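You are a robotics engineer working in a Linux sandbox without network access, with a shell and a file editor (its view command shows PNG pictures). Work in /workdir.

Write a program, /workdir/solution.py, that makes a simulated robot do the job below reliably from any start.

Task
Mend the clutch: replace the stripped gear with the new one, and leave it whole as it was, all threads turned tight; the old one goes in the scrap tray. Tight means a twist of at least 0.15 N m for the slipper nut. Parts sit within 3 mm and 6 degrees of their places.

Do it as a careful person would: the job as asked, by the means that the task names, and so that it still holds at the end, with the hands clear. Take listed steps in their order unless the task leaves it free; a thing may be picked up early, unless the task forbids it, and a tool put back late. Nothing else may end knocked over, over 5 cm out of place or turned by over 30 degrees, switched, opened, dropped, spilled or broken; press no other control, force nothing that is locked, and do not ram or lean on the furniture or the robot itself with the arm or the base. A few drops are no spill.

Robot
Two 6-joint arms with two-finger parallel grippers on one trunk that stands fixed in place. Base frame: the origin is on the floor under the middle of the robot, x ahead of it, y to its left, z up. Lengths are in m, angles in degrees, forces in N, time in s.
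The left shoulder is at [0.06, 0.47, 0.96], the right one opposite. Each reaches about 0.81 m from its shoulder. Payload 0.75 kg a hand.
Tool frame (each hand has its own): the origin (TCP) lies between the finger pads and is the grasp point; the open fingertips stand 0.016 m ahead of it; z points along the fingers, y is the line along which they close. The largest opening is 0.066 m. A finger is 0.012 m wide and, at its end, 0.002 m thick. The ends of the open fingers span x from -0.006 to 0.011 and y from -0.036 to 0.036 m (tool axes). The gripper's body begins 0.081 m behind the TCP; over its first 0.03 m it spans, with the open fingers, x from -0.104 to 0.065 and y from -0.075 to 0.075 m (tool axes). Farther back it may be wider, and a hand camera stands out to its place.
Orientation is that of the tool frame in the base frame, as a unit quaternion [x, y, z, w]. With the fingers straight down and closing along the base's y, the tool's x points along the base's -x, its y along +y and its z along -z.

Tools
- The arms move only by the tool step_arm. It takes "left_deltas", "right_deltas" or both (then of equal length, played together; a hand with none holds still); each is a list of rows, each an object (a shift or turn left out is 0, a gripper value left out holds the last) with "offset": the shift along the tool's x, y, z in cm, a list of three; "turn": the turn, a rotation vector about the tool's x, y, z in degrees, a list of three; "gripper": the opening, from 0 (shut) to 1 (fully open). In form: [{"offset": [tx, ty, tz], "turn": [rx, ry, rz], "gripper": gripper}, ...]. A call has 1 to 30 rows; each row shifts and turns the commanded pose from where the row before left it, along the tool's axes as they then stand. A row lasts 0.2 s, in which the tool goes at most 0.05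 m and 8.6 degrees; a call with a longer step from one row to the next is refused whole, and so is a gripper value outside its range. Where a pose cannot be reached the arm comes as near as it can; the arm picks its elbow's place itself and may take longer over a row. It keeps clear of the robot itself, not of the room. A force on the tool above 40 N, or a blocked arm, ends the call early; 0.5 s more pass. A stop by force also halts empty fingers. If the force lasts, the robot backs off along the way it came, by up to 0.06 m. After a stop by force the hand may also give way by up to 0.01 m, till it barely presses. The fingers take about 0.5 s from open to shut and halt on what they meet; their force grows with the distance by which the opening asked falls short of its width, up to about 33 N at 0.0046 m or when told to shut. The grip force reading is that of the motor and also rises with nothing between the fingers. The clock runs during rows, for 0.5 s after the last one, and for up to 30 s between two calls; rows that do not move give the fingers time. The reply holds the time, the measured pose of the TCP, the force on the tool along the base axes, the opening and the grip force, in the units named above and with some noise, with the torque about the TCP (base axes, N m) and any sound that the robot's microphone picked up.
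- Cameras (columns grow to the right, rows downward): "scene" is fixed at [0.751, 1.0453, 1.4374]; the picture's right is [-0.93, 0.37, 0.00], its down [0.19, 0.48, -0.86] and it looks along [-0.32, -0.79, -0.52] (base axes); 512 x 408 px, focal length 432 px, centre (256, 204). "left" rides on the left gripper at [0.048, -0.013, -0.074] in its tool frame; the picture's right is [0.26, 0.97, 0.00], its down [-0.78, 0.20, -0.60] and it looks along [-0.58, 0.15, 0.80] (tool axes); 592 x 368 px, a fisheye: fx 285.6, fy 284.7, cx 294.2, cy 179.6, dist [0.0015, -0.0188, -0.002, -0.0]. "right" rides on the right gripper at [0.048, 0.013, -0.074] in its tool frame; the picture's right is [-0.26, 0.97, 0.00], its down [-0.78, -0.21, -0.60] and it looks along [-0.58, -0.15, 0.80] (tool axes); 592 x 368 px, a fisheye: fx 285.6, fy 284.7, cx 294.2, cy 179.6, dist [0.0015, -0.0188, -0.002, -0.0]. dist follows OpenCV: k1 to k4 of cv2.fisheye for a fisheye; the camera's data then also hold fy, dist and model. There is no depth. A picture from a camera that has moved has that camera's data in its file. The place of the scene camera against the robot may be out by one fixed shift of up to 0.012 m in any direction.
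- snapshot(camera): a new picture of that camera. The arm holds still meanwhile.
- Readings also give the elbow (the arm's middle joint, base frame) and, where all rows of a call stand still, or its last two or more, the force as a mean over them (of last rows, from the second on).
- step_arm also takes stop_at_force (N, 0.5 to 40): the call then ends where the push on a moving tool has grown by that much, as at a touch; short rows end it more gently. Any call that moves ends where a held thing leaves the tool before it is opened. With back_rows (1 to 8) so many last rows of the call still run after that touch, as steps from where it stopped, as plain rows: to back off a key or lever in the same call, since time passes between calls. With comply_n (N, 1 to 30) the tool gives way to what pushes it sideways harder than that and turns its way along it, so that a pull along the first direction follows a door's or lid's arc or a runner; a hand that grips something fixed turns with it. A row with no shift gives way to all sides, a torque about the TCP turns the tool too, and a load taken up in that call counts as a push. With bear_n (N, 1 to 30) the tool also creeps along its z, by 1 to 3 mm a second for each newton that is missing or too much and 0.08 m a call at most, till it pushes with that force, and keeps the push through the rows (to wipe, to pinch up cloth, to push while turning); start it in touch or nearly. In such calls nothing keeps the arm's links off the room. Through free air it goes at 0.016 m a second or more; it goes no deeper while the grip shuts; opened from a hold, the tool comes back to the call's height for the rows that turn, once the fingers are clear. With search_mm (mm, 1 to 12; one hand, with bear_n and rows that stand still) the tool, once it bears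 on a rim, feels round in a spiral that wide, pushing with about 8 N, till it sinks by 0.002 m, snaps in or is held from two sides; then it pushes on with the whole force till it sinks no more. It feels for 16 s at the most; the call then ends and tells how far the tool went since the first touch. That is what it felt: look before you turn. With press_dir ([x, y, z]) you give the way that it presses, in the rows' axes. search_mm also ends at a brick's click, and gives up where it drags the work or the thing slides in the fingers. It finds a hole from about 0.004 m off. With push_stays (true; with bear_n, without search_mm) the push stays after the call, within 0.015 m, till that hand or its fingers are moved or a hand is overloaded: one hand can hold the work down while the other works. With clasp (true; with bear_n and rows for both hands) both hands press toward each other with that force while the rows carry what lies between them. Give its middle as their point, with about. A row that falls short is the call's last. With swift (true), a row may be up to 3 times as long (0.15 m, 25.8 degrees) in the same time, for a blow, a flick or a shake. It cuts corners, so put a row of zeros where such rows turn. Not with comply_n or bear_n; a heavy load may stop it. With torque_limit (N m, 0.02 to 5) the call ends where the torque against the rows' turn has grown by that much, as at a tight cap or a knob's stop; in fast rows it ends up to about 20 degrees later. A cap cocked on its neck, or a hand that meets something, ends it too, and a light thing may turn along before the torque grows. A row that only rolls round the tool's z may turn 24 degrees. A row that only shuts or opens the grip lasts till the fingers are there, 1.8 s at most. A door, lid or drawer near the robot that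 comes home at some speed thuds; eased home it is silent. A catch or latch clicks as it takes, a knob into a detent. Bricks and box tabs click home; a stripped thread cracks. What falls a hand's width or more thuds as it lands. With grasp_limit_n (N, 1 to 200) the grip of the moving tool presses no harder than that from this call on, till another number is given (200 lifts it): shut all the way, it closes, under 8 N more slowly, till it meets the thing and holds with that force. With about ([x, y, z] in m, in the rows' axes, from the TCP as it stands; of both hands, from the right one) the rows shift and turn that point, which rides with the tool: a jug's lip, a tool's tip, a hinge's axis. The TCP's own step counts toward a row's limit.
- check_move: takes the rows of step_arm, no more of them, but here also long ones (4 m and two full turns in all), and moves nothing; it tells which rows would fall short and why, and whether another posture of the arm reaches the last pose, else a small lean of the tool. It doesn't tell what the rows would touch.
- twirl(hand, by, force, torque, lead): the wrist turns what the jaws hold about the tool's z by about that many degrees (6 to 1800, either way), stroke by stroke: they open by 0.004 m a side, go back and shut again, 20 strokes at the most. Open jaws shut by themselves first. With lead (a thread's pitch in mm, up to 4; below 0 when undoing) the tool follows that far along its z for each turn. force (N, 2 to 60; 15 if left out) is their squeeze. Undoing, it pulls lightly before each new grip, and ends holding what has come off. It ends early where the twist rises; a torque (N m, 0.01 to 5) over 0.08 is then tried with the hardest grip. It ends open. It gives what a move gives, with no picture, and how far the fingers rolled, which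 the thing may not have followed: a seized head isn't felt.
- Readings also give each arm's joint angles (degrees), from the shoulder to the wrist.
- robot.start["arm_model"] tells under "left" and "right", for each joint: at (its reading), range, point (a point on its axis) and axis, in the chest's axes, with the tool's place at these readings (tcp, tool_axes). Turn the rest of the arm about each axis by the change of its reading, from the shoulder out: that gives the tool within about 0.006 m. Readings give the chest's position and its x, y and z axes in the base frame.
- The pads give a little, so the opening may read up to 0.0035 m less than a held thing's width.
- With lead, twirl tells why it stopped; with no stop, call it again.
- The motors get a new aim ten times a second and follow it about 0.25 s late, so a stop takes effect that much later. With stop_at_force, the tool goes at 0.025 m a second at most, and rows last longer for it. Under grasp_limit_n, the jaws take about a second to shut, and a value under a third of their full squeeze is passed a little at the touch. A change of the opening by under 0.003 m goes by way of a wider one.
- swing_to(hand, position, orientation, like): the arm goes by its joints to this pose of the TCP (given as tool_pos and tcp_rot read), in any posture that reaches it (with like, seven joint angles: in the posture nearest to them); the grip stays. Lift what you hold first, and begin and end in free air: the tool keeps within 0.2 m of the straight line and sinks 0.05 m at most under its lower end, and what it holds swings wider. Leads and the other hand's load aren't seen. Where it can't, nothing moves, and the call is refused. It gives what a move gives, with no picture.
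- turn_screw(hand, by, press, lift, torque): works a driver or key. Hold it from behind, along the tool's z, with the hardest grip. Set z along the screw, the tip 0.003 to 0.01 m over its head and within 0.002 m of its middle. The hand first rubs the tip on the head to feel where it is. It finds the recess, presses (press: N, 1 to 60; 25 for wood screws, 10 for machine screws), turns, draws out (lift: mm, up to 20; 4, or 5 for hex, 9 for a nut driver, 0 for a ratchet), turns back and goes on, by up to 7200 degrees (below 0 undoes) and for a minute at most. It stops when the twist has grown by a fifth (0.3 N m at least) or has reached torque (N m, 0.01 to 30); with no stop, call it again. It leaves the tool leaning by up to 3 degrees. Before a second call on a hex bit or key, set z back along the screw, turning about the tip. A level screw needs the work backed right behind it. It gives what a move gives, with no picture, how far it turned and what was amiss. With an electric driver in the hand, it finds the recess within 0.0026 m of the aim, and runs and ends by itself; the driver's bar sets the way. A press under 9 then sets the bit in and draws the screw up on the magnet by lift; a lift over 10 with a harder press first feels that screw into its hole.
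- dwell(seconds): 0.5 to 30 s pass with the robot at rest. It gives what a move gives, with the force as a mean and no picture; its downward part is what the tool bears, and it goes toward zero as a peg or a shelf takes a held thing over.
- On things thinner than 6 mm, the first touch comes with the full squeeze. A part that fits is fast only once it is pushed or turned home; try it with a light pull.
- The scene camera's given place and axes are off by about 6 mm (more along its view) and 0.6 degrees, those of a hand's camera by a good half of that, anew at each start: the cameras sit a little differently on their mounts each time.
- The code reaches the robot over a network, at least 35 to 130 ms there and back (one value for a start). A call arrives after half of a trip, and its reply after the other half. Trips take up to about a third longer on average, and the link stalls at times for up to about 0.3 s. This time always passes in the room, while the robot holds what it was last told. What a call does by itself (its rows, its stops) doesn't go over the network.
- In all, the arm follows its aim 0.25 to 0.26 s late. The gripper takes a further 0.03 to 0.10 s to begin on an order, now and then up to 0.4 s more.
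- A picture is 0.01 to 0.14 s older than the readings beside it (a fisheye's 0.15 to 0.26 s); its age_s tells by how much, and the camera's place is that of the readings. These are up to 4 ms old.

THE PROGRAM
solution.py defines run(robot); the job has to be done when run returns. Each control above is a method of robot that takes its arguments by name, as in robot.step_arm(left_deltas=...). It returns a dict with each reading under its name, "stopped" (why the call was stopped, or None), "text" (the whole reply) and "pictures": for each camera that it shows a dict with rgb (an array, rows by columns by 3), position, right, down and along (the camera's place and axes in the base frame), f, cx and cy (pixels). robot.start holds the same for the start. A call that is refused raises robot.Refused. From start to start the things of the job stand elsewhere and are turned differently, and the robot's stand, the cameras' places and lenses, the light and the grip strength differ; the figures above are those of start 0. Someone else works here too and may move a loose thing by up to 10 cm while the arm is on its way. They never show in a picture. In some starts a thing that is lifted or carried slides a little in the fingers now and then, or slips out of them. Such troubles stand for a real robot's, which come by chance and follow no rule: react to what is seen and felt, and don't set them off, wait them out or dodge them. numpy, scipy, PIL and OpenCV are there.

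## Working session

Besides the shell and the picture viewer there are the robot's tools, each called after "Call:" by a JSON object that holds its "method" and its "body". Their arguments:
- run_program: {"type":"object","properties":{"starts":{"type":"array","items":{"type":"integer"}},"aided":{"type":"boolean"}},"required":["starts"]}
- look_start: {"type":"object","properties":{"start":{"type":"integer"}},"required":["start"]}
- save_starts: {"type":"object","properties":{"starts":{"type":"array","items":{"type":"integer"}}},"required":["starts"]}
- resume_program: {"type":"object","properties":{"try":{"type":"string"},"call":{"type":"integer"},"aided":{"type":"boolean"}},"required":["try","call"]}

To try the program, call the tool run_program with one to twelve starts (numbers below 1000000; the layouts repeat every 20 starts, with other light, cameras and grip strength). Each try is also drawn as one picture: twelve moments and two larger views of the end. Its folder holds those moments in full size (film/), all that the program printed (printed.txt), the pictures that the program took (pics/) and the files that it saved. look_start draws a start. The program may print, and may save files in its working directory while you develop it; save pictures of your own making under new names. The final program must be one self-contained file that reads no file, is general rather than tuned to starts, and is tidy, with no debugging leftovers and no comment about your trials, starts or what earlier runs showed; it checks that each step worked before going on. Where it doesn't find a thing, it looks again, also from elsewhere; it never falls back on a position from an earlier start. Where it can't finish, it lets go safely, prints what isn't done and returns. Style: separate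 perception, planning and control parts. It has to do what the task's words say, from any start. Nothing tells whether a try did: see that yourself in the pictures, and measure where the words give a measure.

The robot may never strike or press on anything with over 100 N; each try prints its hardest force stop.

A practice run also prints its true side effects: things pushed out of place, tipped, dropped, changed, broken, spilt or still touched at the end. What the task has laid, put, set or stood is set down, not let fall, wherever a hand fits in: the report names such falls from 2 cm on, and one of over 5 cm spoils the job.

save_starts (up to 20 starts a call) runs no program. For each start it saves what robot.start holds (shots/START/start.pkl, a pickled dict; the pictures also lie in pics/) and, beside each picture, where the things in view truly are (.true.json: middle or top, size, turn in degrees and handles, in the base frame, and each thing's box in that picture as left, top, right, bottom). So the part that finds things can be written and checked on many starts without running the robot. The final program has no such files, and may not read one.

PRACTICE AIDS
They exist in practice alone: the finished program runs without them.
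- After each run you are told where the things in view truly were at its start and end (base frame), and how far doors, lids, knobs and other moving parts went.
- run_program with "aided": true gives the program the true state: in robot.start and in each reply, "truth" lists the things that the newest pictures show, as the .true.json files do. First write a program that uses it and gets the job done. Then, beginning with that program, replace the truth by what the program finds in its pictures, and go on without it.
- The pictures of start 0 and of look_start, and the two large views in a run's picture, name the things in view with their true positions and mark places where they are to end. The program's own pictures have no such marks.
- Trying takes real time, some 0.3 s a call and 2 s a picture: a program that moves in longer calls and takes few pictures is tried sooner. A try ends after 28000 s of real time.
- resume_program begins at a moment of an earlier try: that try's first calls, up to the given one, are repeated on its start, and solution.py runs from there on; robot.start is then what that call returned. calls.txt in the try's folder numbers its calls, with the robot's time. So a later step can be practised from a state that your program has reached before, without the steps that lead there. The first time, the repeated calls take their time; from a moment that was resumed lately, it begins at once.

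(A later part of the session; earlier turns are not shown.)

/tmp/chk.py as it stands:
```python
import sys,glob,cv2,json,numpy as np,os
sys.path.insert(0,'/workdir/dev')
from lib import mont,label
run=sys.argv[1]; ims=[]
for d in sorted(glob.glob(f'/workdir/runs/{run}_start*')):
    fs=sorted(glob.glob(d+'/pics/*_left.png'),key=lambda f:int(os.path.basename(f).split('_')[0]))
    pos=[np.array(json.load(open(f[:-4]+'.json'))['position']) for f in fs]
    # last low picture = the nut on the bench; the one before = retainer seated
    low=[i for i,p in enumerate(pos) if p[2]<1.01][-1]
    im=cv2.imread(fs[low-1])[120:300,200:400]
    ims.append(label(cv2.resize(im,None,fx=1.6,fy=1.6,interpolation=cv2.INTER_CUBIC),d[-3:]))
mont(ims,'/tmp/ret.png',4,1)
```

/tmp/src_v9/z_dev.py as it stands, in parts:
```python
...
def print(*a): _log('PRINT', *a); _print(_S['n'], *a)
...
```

View /tmp/ret.png

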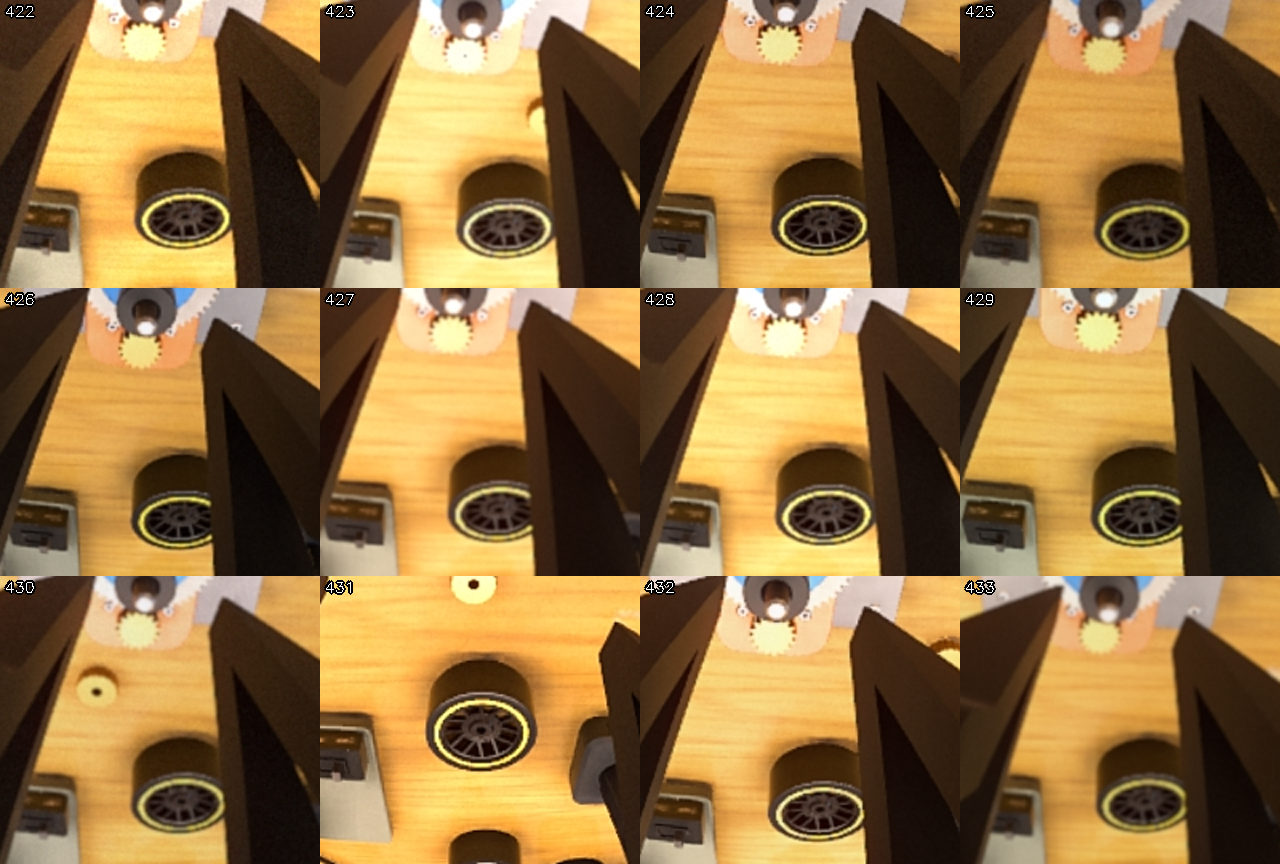

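View /tmp/m430.png

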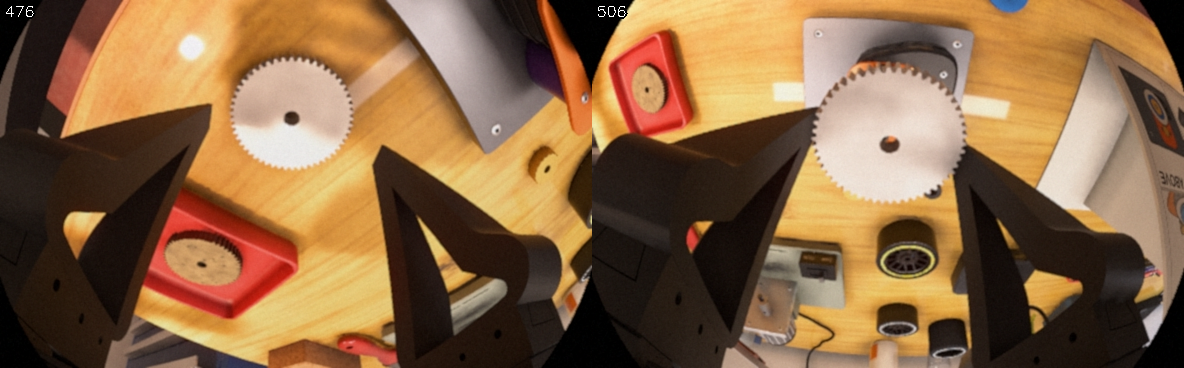

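View /tmp/m.png

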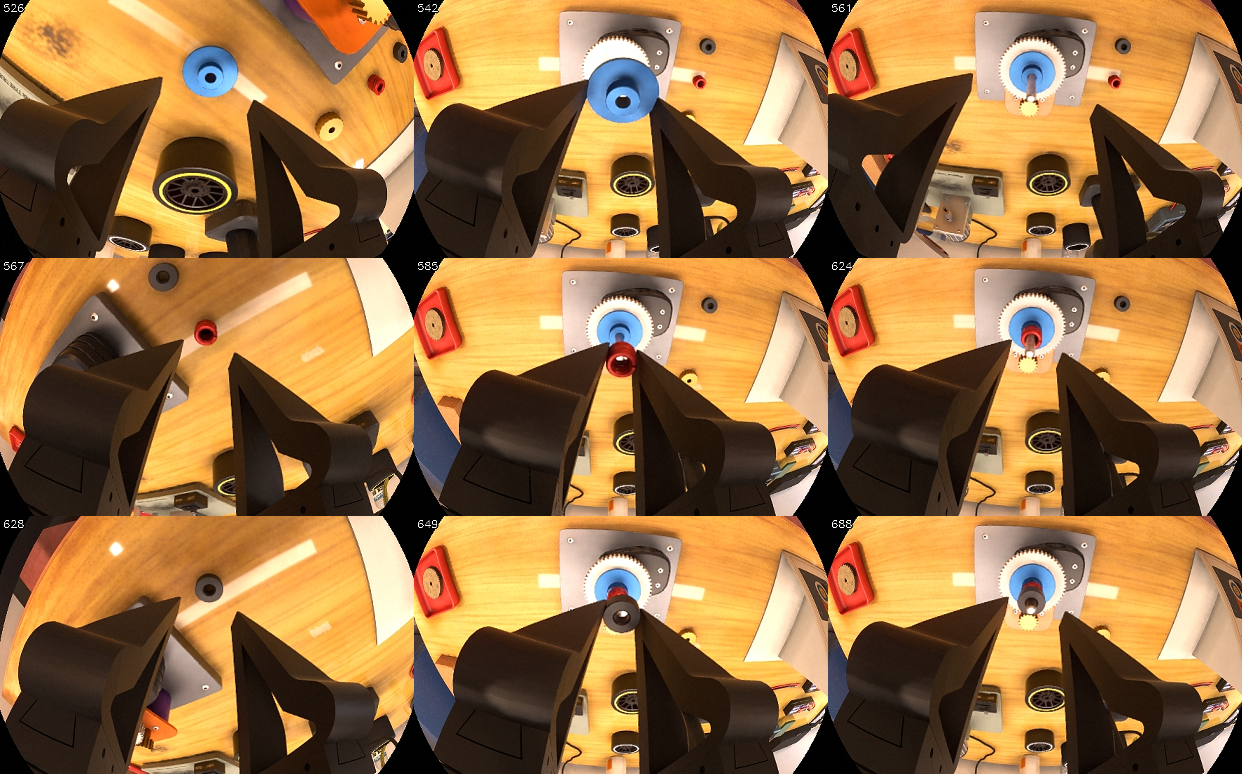

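Call:
{"method": "run_program", "body": {"starts": [434,435,436,437,438,439,440,441,457,458]}}

```text
start 434: the program ran to its end; ended at 905 s after 784 calls; force stops 0; side effects: none; picture: runs/042_start434/film.png
truly, at the start (base frame, m): new gear middle [0.493, 0.197, 0.854], turned -61.0 degrees; pressure plate middle [0.368, 0.26, 0.925], turned -90.0 degrees; slipper nut middle [0.368, 0.26, 0.958], turned -90.0 degrees; stripped gear middle [0.368, 0.26, 0.915], turned -90.0 degrees; scrap tray top [0.379, 0.116, 0.854], turned -104.0 degrees; steering wheel middle [0.566, 0.406, 1.002], turned to 0.0 degrees (shut 0.0, open 35.0); gearbox middle [0.378, 0.26, 0.906], turned -90.0 degrees; steering trim knob middle [0.607, 0.418, 1.043], turned to -0.0 degrees (shut -90.0, open 90.0); transmitter power switch middle [0.607, 0.467, 1.042], slid to 0.0 (shut 0.0, open 0.008); radio transmitter middle [0.61, 0.432, 0.966], turned -90.0 degrees; yellow-ringed spare front wheel middle [0.56, 0.3, 0.867], turned -90.0 degrees; scrap tray middle [0.379, 0.116, 0.86], turned -104.0 degrees; clutch leaflet middle [0.39, 0.759, 0.983], turned -98.0 degrees
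truly, at the end (base frame, m): new gear middle [0.367, 0.26, 0.915], turned 112.0 degrees; pressure plate middle [0.368, 0.26, 0.925], turned -98.0 degrees; slipper spring middle [0.367, 0.261, 0.938], turned -93.0 degrees; slipper nut middle [0.368, 0.26, 0.958], turned -164.0 degrees; stripped gear middle [0.379, 0.117, 0.858], turned -128.0 degrees; scrap tray top [0.379, 0.116, 0.854], turned -104.0 degrees; gearbox middle [0.378, 0.26, 0.906], turned -90.0 degrees; steering wheel middle [0.566, 0.406, 1.002], turned to 0.0 degrees (shut 0.0, open 35.0); steering trim knob middle [0.607, 0.418, 1.043], turned to -0.0 degrees (shut -90.0, open 90.0); radio transmitter middle [0.61, 0.432, 0.966], turned -90.0 degrees; scrap tray middle [0.379, 0.116, 0.86], turned -104.0 degrees; yellow-ringed spare front wheel middle [0.56, 0.3, 0.867], turned -90.0 degrees
truly, parts that move: steering wheel turns from 0 (shut) to 35 (open) degrees: 0 at the start, 0 to 0 on the way, 0 at the end; steering trim knob turns from -90 (shut) to 90 (open) degrees: -0 at the start, -0 to -0 on the way, -0 at the end; transmitter power switch slides from 0 (shut) to 8 (open) mm: 0 at the start, 0 to 0 on the way, 0 at the end; truing lever turns from 0 (shut) to 28 (open) degrees: -0 at the start, -0 to -0 on the way, -0 at the end; truer arbor turns from 0 (shut) to 360 (open) degrees: -0 at the start, -0 to -0 on the way, -0 at the end; throttle trigger turns from 0 (shut) to 24 (open) degrees: -0 at the start, -0 to -0 on the way, -0 at the end; truer switch slides from 0 (shut) to 12 (open) mm: 0 at the start, 0 to 0 on the way, 0 at the end
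Setback: the pressure plate has left the fingers.
The nut is tight: it resists with 0.25 N m.
The clutch is mended.

start 435: the program ran to its end; ended at 901 s after 765 calls; force stops 0; side effects: none; picture: runs/042_start435/film.png
truly, at the start (base frame, m): new gear middle [0.386, 0.0, 0.854], turned -3.0 degrees; pressure plate middle [0.318, 0.11, 0.925], turned -90.0 degrees; slipper spring middle [0.318, 0.11, 0.938], turned -90.0 degrees; slipper nut middle [0.318, 0.11, 0.958], turned -90.0 degrees; stripped gear middle [0.318, 0.11, 0.915], turned -90.0 degrees; scrap tray top [0.398, -0.113, 0.854], turned -103.0 degrees; steering wheel middle [0.516, 0.256, 1.002], turned to 0.0 degrees (shut 0.0, open 35.0); gearbox middle [0.328, 0.11, 0.906], turned -90.0 degrees; steering trim knob middle [0.557, 0.268, 1.043], turned to -0.0 degrees (shut -90.0, open 90.0); scrap tray middle [0.398, -0.113, 0.86], turned -103.0 degrees; transmitter power switch middle [0.557, 0.317, 1.042], slid to 0.0 (shut 0.0, open 0.008); radio transmitter middle [0.56, 0.282, 0.966], turned -90.0 degrees; truing lever middle [0.576, 0.003, 1.005], turned to -0.0 degrees (shut 0.0, open 28.0); yellow-ringed spare front wheel middle [0.51, 0.15, 0.867], turned -90.0 degrees; truer arbor middle [0.583, -0.02, 0.92], turned to -0.0 degrees (shut 0.0, open 360.0); sanding block middle [0.54, -0.215, 0.865], turned 0.0 degrees
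truly, at the end (base frame, m): new gear middle [0.317, 0.11, 0.915], turned 100.0 degrees; pressure plate middle [0.318, 0.11, 0.925], turned -91.0 degrees; slipper spring middle [0.317, 0.111, 0.938], turned -98.0 degrees; slipper nut middle [0.317, 0.11, 0.958], turned -171.0 degrees; stripped gear middle [0.398, -0.114, 0.858], turned -103.0 degrees; scrap tray top [0.398, -0.113, 0.854], turned -103.0 degrees; steering wheel middle [0.516, 0.256, 1.002], turned to 0.0 degrees (shut 0.0, open 35.0); steering trim knob middle [0.557, 0.268, 1.043], turned to -0.0 degrees (shut -90.0, open 90.0); clutch leaflet middle [0.325, 0.604, 0.983], turned -91.0 degrees; throttle trigger middle [0.56, 0.309, 0.951], turned to -0.0 degrees (shut 0.0, open 24.0); radio transmitter middle [0.56, 0.282, 0.966], turned -90.0 degrees; gearbox middle [0.327, 0.11, 0.906], turned -90.0 degrees; scrap tray middle [0.398, -0.113, 0.86], turned -103.0 degrees; yellow-ringed spare front wheel middle [0.51, 0.15, 0.867], turned -90.0 degrees; sanding block middle [0.54, -0.215, 0.865], turned 0.0 degrees
truly, parts that move: steering wheel turns from 0 (shut) to 35 (open) degrees: 0 at the start, 0 to 0 on the way, 0 at the end; steering trim knob turns from -90 (shut) to 90 (open) degrees: -0 at the start, -0 to -0 on the way, -0 at the end; transmitter power switch slides from 0 (shut) to 8 (open) mm: 0 at the start, 0 to 0 on the way, 0 at the end; truing lever turns from 0 (shut) to 28 (open) degrees: -0 at the start, -0 to -0 on the way, -0 at the end; truer arbor turns from 0 (shut) to 360 (open) degrees: -0 at the start, -0 to -0 on the way, -0 at the end; truer switch slides from 0 (shut) to 12 (open) mm: 0 at the start, 0 to 0 on the way, 0 at the end; throttle trigger turns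 from 0 (shut) to 24 (open) degrees: -0 at the start, -0 to -0 on the way, -0 at the end
The nut is tight: it resists with 0.26 N m.
The clutch is mended.

start 436: the program ran to its end; ended at 1037 s after 959 calls; force stops 0; side effects: none; picture: runs/042_start436/film.png
truly, at the start (base frame, m): new gear middle [0.393, -0.034, 0.854], turned 128.0 degrees; pressure plate middle [0.318, 0.16, 0.925], turned -90.0 degrees; slipper spring middle [0.318, 0.16, 0.938], turned -90.0 degrees; spring retainer middle [0.318, 0.16, 0.949], turned -90.0 degrees; slipper nut middle [0.318, 0.16, 0.958], turned -90.0 degrees; stripped gear middle [0.318, 0.16, 0.915], turned -90.0 degrees; scrap tray top [0.282, -0.06, 0.854], turned -82.0 degrees; steering wheel middle [0.516, 0.306, 1.002], turned to 0.0 degrees (shut 0.0, open 35.0); scrap tray middle [0.282, -0.06, 0.86], turned -82.0 degrees; steering trim knob middle [0.557, 0.318, 1.043], turned to -0.0 degrees (shut -90.0, open 90.0); transmitter power switch middle [0.557, 0.367, 1.042], slid to 0.0 (shut 0.0, open 0.008); gearbox middle [0.328, 0.16, 0.906], turned -90.0 degrees; radio transmitter middle [0.56, 0.332, 0.966], turned -90.0 degrees; yellow-ringed spare front wheel middle [0.51, 0.2, 0.867], turned -90.0 degrees; truing lever middle [0.576, 0.053, 1.005], turned to -0.0 degrees (shut 0.0, open 28.0); truer arbor middle [0.583, 0.03, 0.92], turned to -0.0 degrees (shut 0.0, open 360.0)
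truly, at the end (base frame, m): new gear middle [0.317, 0.161, 0.915], turned 177.0 degrees; pressure plate middle [0.317, 0.161, 0.925], turned -92.0 degrees; slipper spring middle [0.317, 0.161, 0.938], turned -69.0 degrees; slipper nut middle [0.317, 0.161, 0.958], turned -107.0 degrees; stripped gear middle [0.284, -0.06, 0.858], turned -78.0 degrees; scrap tray top [0.282, -0.061, 0.854], turned -82.0 degrees; steering wheel middle [0.516, 0.306, 1.002], turned to 0.0 degrees (shut 0.0, open 35.0); steering trim knob middle [0.557, 0.318, 1.043], turned to -0.0 degrees (shut -90.0, open 90.0); gearbox middle [0.327, 0.161, 0.906], turned -91.0 degrees; radio transmitter middle [0.56, 0.332, 0.966], turned -90.0 degrees; throttle trigger middle [0.56, 0.359, 0.951], turned to -0.0 degrees (shut 0.0, open 24.0); clutch leaflet middle [0.338, 0.679, 0.983], turned -93.0 degrees; yellow-ringed spare front wheel middle [0.51, 0.2, 0.867], turned -90.0 degrees; scrap tray middle [0.282, -0.061, 0.86], turned -82.0 degrees
truly, parts that move: steering wheel turns from 0 (shut) to 35 (open) degrees: 0 at the start, 0 to 0 on the way, 0 at the end; steering trim knob turns from -90 (shut) to 90 (open) degrees: -0 at the start, -0 to -0 on the way, -0 at the end; transmitter power switch slides from 0 (shut) to 8 (open) mm: 0 at the start, 0 to 0 on the way, 0 at the end; truing lever turns from 0 (shut) to 28 (open) degrees: -0 at the start, -0 to -0 on the way, -0 at the end; truer arbor turns from 0 (shut) to 360 (open) degrees: -0 at the start, -0 to -0 on the way, -0 at the end; truer switch slides from 0 (shut) to 12 (open) mm: 0 at the start, 0 to 0 on the way, 0 at the end; throttle trigger turns from 0 (shut) to 24 (open) degrees: -0 at the start, -0 to -0 on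 the way, -0 at the end
The nut is tight: it resists with 0.26 N m.
The clutch is mended.

start 437: the program ran to its end; ended at 1148 s after 974 calls; force stops 0; side effects: none; picture: runs/042_start437/film.png
truly, at the start (base frame, m): new gear middle [0.348, -0.035, 0.854], turned -29.0 degrees; pressure plate middle [0.368, 0.11, 0.925], turned -90.0 degrees; slipper spring middle [0.368, 0.11, 0.938], turned -90.0 degrees; spring retainer middle [0.368, 0.11, 0.949], turned -90.0 degrees; slipper nut middle [0.368, 0.11, 0.958], turned -90.0 degrees; stripped gear middle [0.368, 0.11, 0.915], turned -90.0 degrees; scrap tray top [0.367, -0.199, 0.854], turned -81.0 degrees; gearbox middle [0.378, 0.11, 0.906], turned -90.0 degrees; steering wheel middle [0.566, 0.256, 1.002], turned to 0.0 degrees (shut 0.0, open 35.0); scrap tray middle [0.367, -0.199, 0.86], turned -81.0 degrees; steering trim knob middle [0.607, 0.268, 1.043], turned to -0.0 degrees (shut -90.0, open 90.0); transmitter power switch middle [0.607, 0.317, 1.042], slid to 0.0 (shut 0.0, open 0.008); yellow-ringed spare front wheel middle [0.56, 0.15, 0.867], turned -90.0 degrees; radio transmitter middle [0.61, 0.282, 0.966], turned -90.0 degrees; truing lever middle [0.626, 0.003, 1.005], turned to -0.0 degrees (shut 0.0, open 28.0); throttle trigger middle [0.61, 0.309, 0.951], turned to -0.0 degrees (shut 0.0, open 24.0)
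truly, at the end (base frame, m): new gear middle [0.367, 0.111, 0.915], turned 21.0 degrees; pressure plate middle [0.367, 0.111, 0.925], turned -71.0 degrees; slipper spring middle [0.367, 0.11, 0.938], turned -93.0 degrees; spring retainer middle [0.367, 0.11, 0.949], turned -92.0 degrees; slipper nut middle [0.367, 0.11, 0.958], turned -110.0 degrees; stripped gear middle [0.365, -0.197, 0.858], turned -103.0 degrees; scrap tray top [0.367, -0.199, 0.854], turned -81.0 degrees; clutch leaflet middle [0.369, 0.573, 0.983], turned -88.0 degrees; steering wheel middle [0.566, 0.256, 1.002], turned to 0.0 degrees (shut 0.0, open 35.0); scrap tray middle [0.367, -0.199, 0.86], turned -81.0 degrees; steering trim knob middle [0.607, 0.268, 1.043], turned to -0.0 degrees (shut -90.0, open 90.0); gearbox middle [0.377, 0.11, 0.906], turned -90.0 degrees; throttle trigger middle [0.61, 0.309, 0.951], turned to -0.0 degrees (shut 0.0, open 24.0); radio transmitter middle [0.61, 0.282, 0.966], turned -90.0 degrees
truly, parts that move: steering wheel turns from 0 (shut) to 35 (open) degrees: 0 at the start, 0 to 0 on the way, 0 at the end; steering trim knob turns from -90 (shut) to 90 (open) degrees: -0 at the start, -0 to -0 on the way, -0 at the end; transmitter power switch slides from 0 (shut) to 8 (open) mm: 0 at the start, 0 to 0 on the way, 0 at the end; truing lever turns from 0 (shut) to 28 (open) degrees: -0 at the start, -0 to -0 on the way, -0 at the end; throttle trigger turns from 0 (shut) to 24 (open) degrees: -0 at the start, -0 to -0 on the way, -0 at the end; truer switch slides from 0 (shut) to 12 (open) mm: 0 at the start, 0 to 0 on the way, 0 at the end; truer arbor turns from 0 (shut) to 360 (open) degrees: -0 at the start, -0 to -0 on the way, -0 at the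 end
The nut is tight: it resists with 0.33 N m.
The clutch is mended.

start 438: the program ran to its end; ended at 1159 s after 964 calls; force stops 0; side effects: none; picture: runs/042_start438/film.png
truly, at the start (base frame, m): new gear middle [0.308, -0.118, 0.854], turned -113.0 degrees; pressure plate middle [0.368, 0.06, 0.925], turned -90.0 degrees; slipper spring middle [0.368, 0.06, 0.938], turned -90.0 degrees; slipper nut middle [0.368, 0.06, 0.958], turned -90.0 degrees; stripped gear middle [0.368, 0.06, 0.915], turned -90.0 degrees; scrap tray top [0.424, -0.172, 0.854], turned -74.0 degrees; gearbox middle [0.378, 0.06, 0.906], turned -90.0 degrees; scrap tray middle [0.424, -0.172, 0.86], turned -74.0 degrees; steering wheel middle [0.566, 0.206, 1.002], turned to 0.0 degrees (shut 0.0, open 35.0); steering trim knob middle [0.607, 0.218, 1.043], turned to -0.0 degrees (shut -90.0, open 90.0); yellow-ringed spare front wheel middle [0.56, 0.1, 0.867], turned -90.0 degrees; truing lever middle [0.625, -0.047, 1.005], turned to -0.0 degrees (shut 0.0, open 28.0); transmitter power switch middle [0.607, 0.267, 1.042], slid to 0.0 (shut 0.0, open 0.008); radio transmitter middle [0.61, 0.232, 0.966], turned -90.0 degrees; throttle trigger middle [0.61, 0.259, 0.951], turned to -0.0 degrees (shut 0.0, open 24.0); truer arbor middle [0.633, -0.07, 0.92], turned to -0.0 degrees (shut 0.0, open 360.0)
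truly, at the end (base frame, m): new gear middle [0.367, 0.059, 0.915], turned 6.0 degrees; pressure plate middle [0.367, 0.059, 0.925], turned -100.0 degrees; slipper spring middle [0.367, 0.059, 0.938], turned -93.0 degrees; slipper nut middle [0.367, 0.059, 0.958], turned 59.0 degrees; stripped gear middle [0.423, -0.173, 0.858], turned -86.0 degrees; scrap tray top [0.424, -0.172, 0.854], turned -74.0 degrees; clutch leaflet middle [0.391, 0.464, 0.983], turned -91.0 degrees; steering wheel middle [0.566, 0.206, 1.002], turned to 0.0 degrees (shut 0.0, open 35.0); steering trim knob middle [0.607, 0.218, 1.043], turned to -0.0 degrees (shut -90.0, open 90.0); scrap tray middle [0.424, -0.172, 0.86], turned -74.0 degrees; throttle trigger middle [0.61, 0.259, 0.951], turned to -0.0 degrees (shut 0.0, open 24.0); radio transmitter middle [0.61, 0.232, 0.966], turned -90.0 degrees; gearbox middle [0.377, 0.059, 0.906], turned -90.0 degrees
truly, parts that move: steering wheel turns from 0 (shut) to 35 (open) degrees: 0 at the start, 0 to 0 on the way, 0 at the end; steering trim knob turns from -90 (shut) to 90 (open) degrees: -0 at the start, -0 to -0 on the way, -0 at the end; truing lever turns from 0 (shut) to 28 (open) degrees: -0 at the start, -0 to -0 on the way, -0 at the end; transmitter power switch slides from 0 (shut) to 8 (open) mm: 0 at the start, 0 to 0 on the way, 0 at the end; throttle trigger turns from 0 (shut) to 24 (open) degrees: -0 at the start, -0 to -0 on the way, -0 at the end; truer arbor turns from 0 (shut) to 360 (open) degrees: -0 at the start, -0 to -0 on the way, -0 at the end; truer switch slides from 0 (shut) to 12 (open) mm: 0 at the start, 0 to 0 on the way, 0 at the end
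Setback: the stripped gear has left the fingers.
The nut is tight: it resists with 0.26 N m.
The clutch is mended.

start 439: the program ran to its end; ended at 1121 s after 971 calls; force stops 0; side effects: none; picture: runs/042_start439/film.png
truly, at the start (base frame, m): new gear middle [0.468, 0.036, 0.854], turned -22.0 degrees; pressure plate middle [0.418, 0.16, 0.925], turned -90.0 degrees; slipper nut middle [0.418, 0.16, 0.958], turned -90.0 degrees; stripped gear middle [0.418, 0.16, 0.915], turned -90.0 degrees; scrap tray top [0.471, -0.105, 0.854], turned -160.0 degrees; gearbox middle [0.428, 0.16, 0.906], turned -90.0 degrees; steering wheel middle [0.616, 0.306, 1.002], turned to 0.0 degrees (shut 0.0, open 35.0); scrap tray middle [0.471, -0.105, 0.86], turned -160.0 degrees; steering trim knob middle [0.657, 0.318, 1.043], turned to -0.0 degrees (shut -90.0, open 90.0); transmitter power switch middle [0.657, 0.367, 1.042], slid to 0.0 (shut 0.0, open 0.008); yellow-ringed spare front wheel middle [0.61, 0.2, 0.867], turned -90.0 degrees; radio transmitter middle [0.66, 0.332, 0.966], turned -90.0 degrees; throttle trigger middle [0.66, 0.359, 0.951], turned to -0.0 degrees (shut 0.0, open 24.0); truer switch middle [0.644, 0.104, 0.89], slid to 0.0 (shut 0.0, open 0.012); truing lever middle [0.676, 0.053, 1.005], turned to -0.0 degrees (shut 0.0, open 28.0); sanding block middle [0.64, -0.165, 0.865], turned 0.0 degrees
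truly, at the end (base frame, m): new gear middle [0.417, 0.16, 0.915], turned 16.0 degrees; pressure plate middle [0.418, 0.16, 0.925], turned -79.0 degrees; slipper spring middle [0.417, 0.16, 0.938], turned -94.0 degrees; slipper nut middle [0.418, 0.16, 0.958], turned -113.0 degrees; stripped gear middle [0.467, -0.104, 0.858], turned -139.0 degrees; scrap tray top [0.471, -0.105, 0.854], turned -160.0 degrees; steering wheel middle [0.616, 0.306, 1.002], turned to 0.0 degrees (shut 0.0, open 35.0); gearbox middle [0.428, 0.16, 0.906], turned -90.0 degrees; clutch leaflet middle [0.443, 0.667, 0.983], turned -95.0 degrees
truly, parts that move: steering wheel turns from 0 (shut) to 35 (open) degrees: 0 at the start, 0 to 0 on the way, 0 at the end; steering trim knob turns from -90 (shut) to 90 (open) degrees: -0 at the start, -0 to -0 on the way, -0 at the end; transmitter power switch slides from 0 (shut) to 8 (open) mm: 0 at the start, 0 to 0 on the way, 0 at the end; throttle trigger turns from 0 (shut) to 24 (open) degrees: -0 at the start, -0 to -0 on the way, -0 at the end; truer switch slides from 0 (shut) to 12 (open) mm: 0 at the start, 0 to 0 on the way, 0 at the end; truing lever turns from 0 (shut) to 28 (open) degrees: -0 at the start, -0 to -0 on the way, -0 at the end; truer arbor turns from 0 (shut) to 360 (open) degrees: -0 at the start, -0 to -0 on the way, -0 at the end
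The nut is tight: it resists with 0.25 N m.
The clutch is mended.

start 440: the program ran to its end; ended at 1017 s after 909 calls; force stops 0; side effects: none; picture: runs/042_start440/film.png
truly, at the start (base frame, m): new gear middle [0.405, -0.009, 0.854], turned 28.0 degrees; pressure plate middle [0.318, 0.16, 0.925], turned -90.0 degrees; slipper spring middle [0.318, 0.16, 0.938], turned -90.0 degrees; spring retainer middle [0.318, 0.16, 0.949], turned -90.0 degrees; slipper nut middle [0.318, 0.16, 0.958], turned -90.0 degrees; stripped gear middle [0.318, 0.16, 0.915], turned -90.0 degrees; scrap tray top [0.288, -0.122, 0.854], turned -76.0 degrees; transmitter power switch middle [0.557, 0.367, 1.042], slid to 0.0 (shut 0.0, open 0.008); steering wheel middle [0.516, 0.306, 1.002], turned to 0.0 degrees (shut 0.0, open 35.0); steering trim knob middle [0.557, 0.318, 1.043], turned to -0.0 degrees (shut -90.0, open 90.0); throttle trigger middle [0.56, 0.359, 0.951], turned to -0.0 degrees (shut 0.0, open 24.0); radio transmitter middle [0.56, 0.332, 0.966], turned -90.0 degrees; clutch leaflet middle [0.335, 0.569, 0.983], turned -92.0 degrees; red charging lead middle [0.573, 0.535, 0.853]; black charging lead middle [0.576, 0.542, 0.854]; yellow-ringed spare front wheel middle [0.51, 0.2, 0.867], turned -90.0 degrees
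truly, at the end (base frame, m): new gear middle [0.318, 0.16, 0.915], turned 66.0 degrees; pressure plate middle [0.318, 0.16, 0.925], turned -92.0 degrees; slipper spring middle [0.317, 0.161, 0.938], turned -92.0 degrees; slipper nut middle [0.318, 0.16, 0.958], turned -171.0 degrees; stripped gear middle [0.288, -0.124, 0.858], turned -79.0 degrees; scrap tray top [0.288, -0.122, 0.854], turned -76.0 degrees; steering wheel middle [0.516, 0.306, 1.002], turned to 0.0 degrees (shut 0.0, open 35.0); clutch leaflet middle [0.335, 0.569, 0.983], turned -92.0 degrees; gearbox middle [0.328, 0.16, 0.906], turned -90.0 degrees; radio transmitter middle [0.56, 0.332, 0.966], turned -90.0 degrees; throttle trigger middle [0.56, 0.359, 0.951], turned to -0.0 degrees (shut 0.0, open 24.0); scrap tray middle [0.288, -0.122, 0.86], turned -76.0 degrees; yellow-ringed spare front wheel middle [0.51, 0.2, 0.867], turned -90.0 degrees
truly, parts that move: transmitter power switch slides from 0 (shut) to 8 (open) mm: 0 at the start, 0 to 0 on the way, 0 at the end; steering wheel turns from 0 (shut) to 35 (open) degrees: 0 at the start, 0 to 0 on the way, 0 at the end; steering trim knob turns from -90 (shut) to 90 (open) degrees: -0 at the start, -0 to -0 on the way, -0 at the end; throttle trigger turns from 0 (shut) to 24 (open) degrees: -0 at the start, -0 to -0 on the way, -0 at the end; truing lever turns from 0 (shut) to 28 (open) degrees: -0 at the start, -0 to -0 on the way, -0 at the end; truer arbor turns from 0 (shut) to 360 (open) degrees: -0 at the start, -0 to -0 on the way, -0 at the end; truer switch slides from 0 (shut) to 12 (open) mm: 0 at the start, 0 to 0 on the way, 0 at the end
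The nut is tight: it resists with 0.29 N m.
The clutch is mended.

start 441: the program ran to its end; ended at 1081 s after 962 calls; force stops 0; side effects: none; picture: runs/042_start441/film.png
truly, at the start (base frame, m): new gear middle [0.387, 0.051, 0.854], turned 90.0 degrees; pressure plate middle [0.418, 0.16, 0.925], turned -90.0 degrees; slipper spring middle [0.418, 0.16, 0.938], turned -90.0 degrees; spring retainer middle [0.418, 0.16, 0.949], turned -90.0 degrees; slipper nut middle [0.418, 0.16, 0.958], turned -90.0 degrees; stripped gear middle [0.418, 0.16, 0.915], turned -90.0 degrees; scrap tray top [0.463, -0.088, 0.854], turned -56.0 degrees; steering wheel middle [0.616, 0.306, 1.002], turned to 0.0 degrees (shut 0.0, open 35.0); transmitter power switch middle [0.657, 0.367, 1.042], slid to 0.0 (shut 0.0, open 0.008); steering trim knob middle [0.657, 0.318, 1.043], turned to -0.0 degrees (shut -90.0, open 90.0); gearbox middle [0.428, 0.16, 0.906], turned -90.0 degrees; throttle trigger middle [0.66, 0.359, 0.951], turned to -0.0 degrees (shut 0.0, open 24.0); radio transmitter middle [0.66, 0.332, 0.966], turned -90.0 degrees; scrap tray middle [0.463, -0.088, 0.86], turned -56.0 degrees; clutch leaflet middle [0.468, 0.64, 0.983], turned -90.0 degrees; yellow-ringed spare front wheel middle [0.61, 0.2, 0.867], turned -90.0 degrees
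truly, at the end (base frame, m): new gear middle [0.417, 0.16, 0.915], turned 135.0 degrees; pressure plate middle [0.417, 0.16, 0.925], turned -91.0 degrees; slipper spring middle [0.416, 0.16, 0.938], turned -100.0 degrees; slipper nut middle [0.417, 0.16, 0.958], turned -175.0 degrees; stripped gear middle [0.461, -0.088, 0.858], turned -91.0 degrees; scrap tray top [0.463, -0.088, 0.854], turned -56.0 degrees; steering wheel middle [0.616, 0.306, 1.002], turned to 0.0 degrees (shut 0.0, open 35.0); gearbox middle [0.427, 0.16, 0.906], turned -91.0 degrees; clutch leaflet middle [0.468, 0.64, 0.983], turned -90.0 degrees; steering trim knob middle [0.657, 0.318, 1.043], turned to -0.0 degrees (shut -90.0, open 90.0)
truly, parts that move: steering wheel turns from 0 (shut) to 35 (open) degrees: 0 at the start, 0 to 0 on the way, 0 at the end; transmitter power switch slides from 0 (shut) to 8 (open) mm: 0 at the start, 0 to 0 on the way, 0 at the end; steering trim knob turns from -90 (shut) to 90 (open) degrees: -0 at the start, -0 to -0 on the way, -0 at the end; throttle trigger turns from 0 (shut) to 24 (open) degrees: -0 at the start, -0 to -0 on the way, -0 at the end; truing lever turns from 0 (shut) to 28 (open) degrees: -0 at the start, -0 to -0 on the way, -0 at the end; truer arbor turns from 0 (shut) to 360 (open) degrees: -0 at the start, -0 to -0 on the way, -0 at the end; truer switch slides from 0 (shut) to 12 (open) mm: 0 at the start, 0 to 0 on the way, 0 at the end
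Setback: the new gear has left the fingers.
The nut is tight: it resists with 0.31 N m.
The clutch is mended.

start 457: the program ran to its end; ended at 1075 s after 934 calls; force stops 0; side effects: none; picture: runs/042_start457/film.png
truly, at the start (base frame, m): new gear middle [0.348, -0.035, 0.854], turned -29.0 degrees; pressure plate middle [0.368, 0.11, 0.925], turned -90.0 degrees; slipper spring middle [0.368, 0.11, 0.938], turned -90.0 degrees; spring retainer middle [0.368, 0.11, 0.949], turned -90.0 degrees; slipper nut middle [0.368, 0.11, 0.958], turned -90.0 degrees; stripped gear middle [0.368, 0.11, 0.915], turned -90.0 degrees; scrap tray top [0.367, -0.199, 0.854], turned -81.0 degrees; gearbox middle [0.378, 0.11, 0.906], turned -90.0 degrees; scrap tray middle [0.367, -0.199, 0.86], turned -81.0 degrees; steering wheel middle [0.566, 0.256, 1.002], turned to 0.0 degrees (shut 0.0, open 35.0); steering trim knob middle [0.607, 0.268, 1.043], turned to -0.0 degrees (shut -90.0, open 90.0); transmitter power switch middle [0.607, 0.317, 1.042], slid to 0.0 (shut 0.0, open 0.008); truing lever middle [0.626, 0.003, 1.005], turned to -0.0 degrees (shut 0.0, open 28.0); radio transmitter middle [0.61, 0.282, 0.966], turned -90.0 degrees; yellow-ringed spare front wheel middle [0.56, 0.15, 0.867], turned -90.0 degrees; throttle trigger middle [0.61, 0.309, 0.951], turned to -0.0 degrees (shut 0.0, open 24.0)
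truly, at the end (base frame, m): new gear middle [0.368, 0.11, 0.915], turned 21.0 degrees; pressure plate middle [0.368, 0.11, 0.925], turned -91.0 degrees; slipper spring middle [0.367, 0.111, 0.938], turned -92.0 degrees; spring retainer middle [0.367, 0.111, 0.949], turned -98.0 degrees; slipper nut middle [0.368, 0.11, 0.958], turned -121.0 degrees; stripped gear middle [0.367, -0.197, 0.858], turned -114.0 degrees; scrap tray top [0.367, -0.199, 0.854], turned -81.0 degrees; clutch leaflet middle [0.369, 0.573, 0.983], turned -88.0 degrees; steering wheel middle [0.566, 0.256, 1.002], turned to 0.0 degrees (shut 0.0, open 35.0); scrap tray middle [0.367, -0.199, 0.86], turned -81.0 degrees; steering trim knob middle [0.607, 0.268, 1.043], turned to -0.0 degrees (shut -90.0, open 90.0); gearbox middle [0.378, 0.11, 0.906], turned -90.0 degrees; throttle trigger middle [0.61, 0.309, 0.951], turned to -0.0 degrees (shut 0.0, open 24.0); radio transmitter middle [0.61, 0.282, 0.966], turned -90.0 degrees
truly, parts that move: steering wheel turns from 0 (shut) to 35 (open) degrees: 0 at the start, 0 to 0 on the way, 0 at the end; steering trim knob turns from -90 (shut) to 90 (open) degrees: -0 at the start, -0 to -0 on the way, -0 at the end; transmitter power switch slides from 0 (shut) to 8 (open) mm: 0 at the start, 0 to 0 on the way, 0 at the end; truing lever turns from 0 (shut) to 28 (open) degrees: -0 at the start, -0 to -0 on the way, -0 at the end; throttle trigger turns from 0 (shut) to 24 (open) degrees: -0 at the start, -0 to -0 on the way, -0 at the end; truer switch slides from 0 (shut) to 12 (open) mm: 0 at the start, 0 to 0 on the way, 0 at the end; truer arbor turns from 0 (shut) to 360 (open) degrees: -0 at the start, -0 to -0 on the way, -0 at the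 end
The nut is tight: it resists with 0.25 N m.
The clutch is mended.

start 458: the program ran to its end; ended at 1087 s after 942 calls; force stops 0; side effects: none; picture: runs/042_start458/film.png
truly, at the start (base frame, m): new gear middle [0.308, -0.118, 0.854], turned -113.0 degrees; pressure plate middle [0.368, 0.06, 0.925], turned -90.0 degrees; slipper spring middle [0.368, 0.06, 0.938], turned -90.0 degrees; spring retainer middle [0.368, 0.06, 0.949], turned -90.0 degrees; slipper nut middle [0.368, 0.06, 0.958], turned -90.0 degrees; stripped gear middle [0.368, 0.06, 0.915], turned -90.0 degrees; scrap tray top [0.424, -0.172, 0.854], turned -74.0 degrees; steering wheel middle [0.566, 0.206, 1.002], turned to 0.0 degrees (shut 0.0, open 35.0); gearbox middle [0.378, 0.06, 0.906], turned -90.0 degrees; scrap tray middle [0.424, -0.172, 0.86], turned -74.0 degrees; steering trim knob middle [0.607, 0.218, 1.043], turned to -0.0 degrees (shut -90.0, open 90.0); transmitter power switch middle [0.607, 0.267, 1.042], slid to 0.0 (shut 0.0, open 0.008); radio transmitter middle [0.61, 0.232, 0.966], turned -90.0 degrees; clutch leaflet middle [0.391, 0.464, 0.983], turned -91.0 degrees; throttle trigger middle [0.61, 0.259, 0.951], turned to -0.0 degrees (shut 0.0, open 24.0); yellow-ringed spare front wheel middle [0.56, 0.1, 0.867], turned -90.0 degrees
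truly, at the end (base frame, m): new gear middle [0.366, 0.062, 0.915], turned -27.0 degrees; pressure plate middle [0.366, 0.061, 0.925], turned -92.0 degrees; slipper spring middle [0.366, 0.061, 0.938], turned -95.0 degrees; spring retainer middle [0.366, 0.061, 0.949], turned -94.0 degrees; slipper nut middle [0.366, 0.061, 0.958], turned -114.0 degrees; stripped gear middle [0.421, -0.172, 0.858], turned -90.0 degrees; scrap tray top [0.424, -0.172, 0.854], turned -74.0 degrees; clutch leaflet middle [0.391, 0.464, 0.983], turned -91.0 degrees; steering wheel middle [0.566, 0.206, 1.002], turned to 0.0 degrees (shut 0.0, open 35.0); steering trim knob middle [0.607, 0.218, 1.043], turned to -0.0 degrees (shut -90.0, open 90.0); scrap tray middle [0.424, -0.172, 0.86], turned -74.0 degrees; throttle trigger middle [0.61, 0.259, 0.951], turned to -0.0 degrees (shut 0.0, open 24.0); radio transmitter middle [0.61, 0.232, 0.966], turned -90.0 degrees; gearbox middle [0.376, 0.061, 0.906], turned -91.0 degrees
truly, parts that move: steering wheel turns from 0 (shut) to 35 (open) degrees: 0 at the start, 0 to 0 on the way, 0 at the end; steering trim knob turns from -90 (shut) to 90 (open) degrees: -0 at the start, -0 to -0 on the way, -0 at the end; transmitter power switch slides from 0 (shut) to 8 (open) mm: 0 at the start, 0 to 0 on the way, 0 at the end; throttle trigger turns from 0 (shut) to 24 (open) degrees: -0 at the start, -0 to -0 on the way, -0 at the end; truing lever turns from 0 (shut) to 28 (open) degrees: -0 at the start, -0 to -0 on the way, -0 at the end; truer arbor turns from 0 (shut) to 360 (open) degrees: -0 at the start, -0 to -0 on the way, -0 at the end; truer switch slides from 0 (shut) to 12 (open) mm: 0 at the start, 0 to 0 on the way, 0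 at the end
The nut is tight: it resists with 0.26 N m.
The clutch is mended.
```

```bash
cd /workdir; tail -32 runs/042_start438/calls.txt | tr '\n' ';'; echo; sed -i 's/\[120:300,200:400\]/[40:200,190:390]/' /tmp/chk.py; python /tmp/chk.py 042; ls runs/042_start438/pics/*.png | xargs -n1 basename | sed 's/.png//' | tr '\n' ' '
```

```text
933 1128.7 s step_arm;934 1130.3 s step_arm;935 1131.1 s step_arm;936 1131.8 s step_arm;937 1132.9 s step_arm;938 1133.7 s step_arm;939 1134.4 s step_arm;940 1135.2 s step_arm;941 1136.0 s step_arm;942 1136.8 s step_arm;943 1137.6 s step_arm;944 1138.4 s step_arm;945 1139.2 s step_arm;946 1140.0 s step_arm;947 1140.8 s step_arm;948 1141.5 s step_arm;949 1142.3 s step_arm;950 1143.1 s step_arm;951 1143.9 s step_arm;952 1144.7 s step_arm;953 1145.5 s step_arm;954 1146.5 s step_arm;955 1147.3 s step_arm;956 1148.2 s step_arm;957 1149.1 s step_arm;958 1149.9 s step_arm;959 1150.7 s step_arm;960 1151.5 s step_arm;961 1153.1 s step_arm;962 1154.5 s step_arm;963 1156.1 s step_arm;964 1159.3 s step_arm;
000_left 000_right 000_scene 008_left 012_left 014_left 017_left 019_left 022_left 025_left 028_left 031_left 033_left 038_left 042_left 044_left 048_left 076_left 092_left 098_left 103_left 112_left 122_left 133_left 143_left 155_left 167_left 177_left 191_left 196_left 216_left 233_left 238_left 257_left 270_left 275_left 297_left 316_left 322_left 344_left 356_left 362_left 391_left 414_left 433_left 439_right 441_right 446_right 449_right 452_right 456_right 459_right 479_right 493_right 499_left 526_left 600_left 605_left 640_left 687_left 691_left 714_left 761_left 765_left 789_left 823_left 827_left 846_left 866_left 868_left 880_left 893_left 901_left 908_left 920_left 931_left 947_left 989_left 
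```

View /tmp/ret.png

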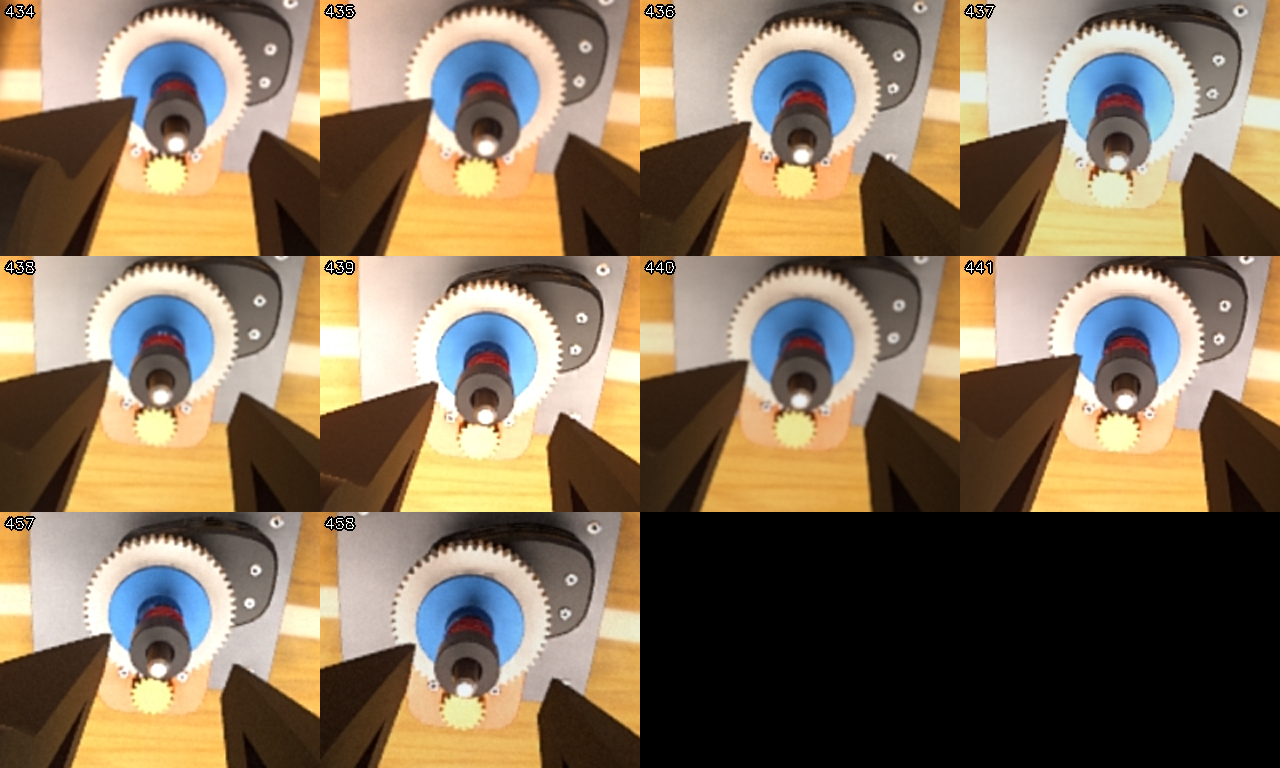

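```bash
cd /workdir && cmp solution.py /tmp/solution_v9.py && cat > solution.py <<'E'
def run(robot):
    def nut():
        r = robot.snapshot(camera="left")
        return [{k: v for k, v in t.items() if k in ("middle", "turn", "turned", "turn_deg")} for t in r["truth"] if t["name"] == "slipper nut"]
    def roll(a, n):
        print(a * n, [round(robot.step_arm(left_deltas=[{"turn": [0, 0, a]}])["left_wrist_torque"][2], 2) for _ in range(n)], nut())
    print(robot.start["left_opening"], robot.start["left_wrist_torque"], nut())
    roll(2, 3); roll(2, 3)
    for _ in range(6): roll(-3, 5)
    for _ in range(6): roll(3, 5)
E
```

```text
(no output)
```

Call:
{"method": "resume_program", "body": {"try": "042_start438", "call": 960, "aided": true}}

```text
start 438: the program ran to its end; ended at 1207 s after 81 calls; force stops 0; side effects: slip nut is still touched; picture: runs/043_start438/film.png
truly, at the start (base frame, m): new gear middle [0.308, -0.118, 0.854], turned -113.0 degrees; pressure plate middle [0.368, 0.06, 0.925], turned -90.0 degrees; slipper spring middle [0.368, 0.06, 0.938], turned -90.0 degrees; slipper nut middle [0.368, 0.06, 0.958], turned -90.0 degrees; stripped gear middle [0.368, 0.06, 0.915], turned -90.0 degrees; scrap tray top [0.424, -0.172, 0.854], turned -74.0 degrees; gearbox middle [0.378, 0.06, 0.906], turned -90.0 degrees; scrap tray middle [0.424, -0.172, 0.86], turned -74.0 degrees; steering wheel middle [0.566, 0.206, 1.002], turned to 0.0 degrees (shut 0.0, open 35.0); steering trim knob middle [0.607, 0.218, 1.043], turned to -0.0 degrees (shut -90.0, open 90.0); yellow-ringed spare front wheel middle [0.56, 0.1, 0.867], turned -90.0 degrees; truing lever middle [0.625, -0.047, 1.005], turned to -0.0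 degrees (shut 0.0, open 28.0); transmitter power switch middle [0.607, 0.267, 1.042], slid to 0.0 (shut 0.0, open 0.008); radio transmitter middle [0.61, 0.232, 0.966], turned -90.0 degrees; throttle trigger middle [0.61, 0.259, 0.951], turned to -0.0 degrees (shut 0.0, open 24.0); truer arbor middle [0.633, -0.07, 0.92], turned to -0.0 degrees (shut 0.0, open 360.0)
truly, at the end (base frame, m): new gear middle [0.367, 0.059, 0.915], turned 6.0 degrees; pressure plate middle [0.367, 0.059, 0.925], turned -101.0 degrees; slipper spring middle [0.366, 0.06, 0.938], turned -94.0 degrees; slipper nut middle [0.367, 0.059, 0.958], turned 50.0 degrees; stripped gear middle [0.423, -0.173, 0.858], turned -86.0 degrees; scrap tray top [0.424, -0.172, 0.854], turned -74.0 degrees; gearbox middle [0.377, 0.059, 0.906], turned -90.0 degrees; yellow-ringed spare front wheel middle [0.56, 0.1, 0.867], turned -90.0 degrees; scrap tray middle [0.424, -0.172, 0.86], turned -74.0 degrees; truing lever middle [0.625, -0.047, 1.005], turned to -0.0 degrees (shut 0.0, open 28.0); radio transmitter middle [0.61, 0.232, 0.966], turned -90.0 degrees; steering trim knob middle [0.607, 0.218, 1.043], turned to -0.0 degrees (shut -90.0, open 90.0); truer arbor middle [0.633, -0.07, 0.92], turned to -0.0 degrees (shut 0.0, open 360.0); tyre truer middle [0.65, -0.07, 0.91], turned -90.0 degrees; white-ringed spare front wheel middle [0.75, 0.11, 0.867], turned -90.0 degrees; clutch leaflet middle [0.391, 0.464, 0.983], turned -91.0 degrees
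truly, parts that move: steering wheel turns from 0 (shut) to 35 (open) degrees: 0 at the start, 0 to 0 on the way, 0 at the end; steering trim knob turns from -90 (shut) to 90 (open) degrees: -0 at the start, -0 to -0 on the way, -0 at the end; truing lever turns from 0 (shut) to 28 (open) degrees: -0 at the start, -0 to -0 on the way, -0 at the end; transmitter power switch slides from 0 (shut) to 8 (open) mm: 0 at the start, 0 to 0 on the way, 0 at the end; throttle trigger turns from 0 (shut) to 24 (open) degrees: -0 at the start, -0 to -0 on the way, -0 at the end; truer arbor turns from 0 (shut) to 360 (open) degrees: -0 at the start, -0 to -0 on the way, -0 at the end; truer switch slides from 0 (shut) to 12 (open) mm: 0 at the start, 0 to 0 on the way, 0 at the end
0.0243 [-0.3, -0.05, 0.32] [{}]
6 [0.35, 0.38, 0.38] [{}]
6 [0.43, 0.43, 0.47] [{}]
-15 [-0.18, -0.24, -0.35, -0.39, -0.33] [{}]
-15 [-0.31, -0.29, -0.27, -0.23, -0.21] [{}]
-15 [-0.22, -0.18, -0.18, -0.14, -0.18] [{}]
-15 [-0.17, -0.15, -0.09, -0.15, -0.12] [{}]
-15 [-0.14, -0.13, -0.07, -0.09, -0.08] [{}]
-15 [-0.1, -0.11, -0.08, -0.06, -0.07] [{}]
15 [0.06, 0.07, 0.09, 0.12, 0.12] [{}]
15 [0.11, 0.14, 0.1, 0.12, 0.09] [{}]
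15 [0.11, 0.08, 0.11, 0.11, 0.14] [{}]
15 [0.16, 0.17, 0.2, 0.2, 0.25] [{}]
15 [0.27, 0.28, 0.27, 0.3, 0.28] [{}]
15 [0.33, 0.34, 0.32, 0.42, 0.38] [{}]
```

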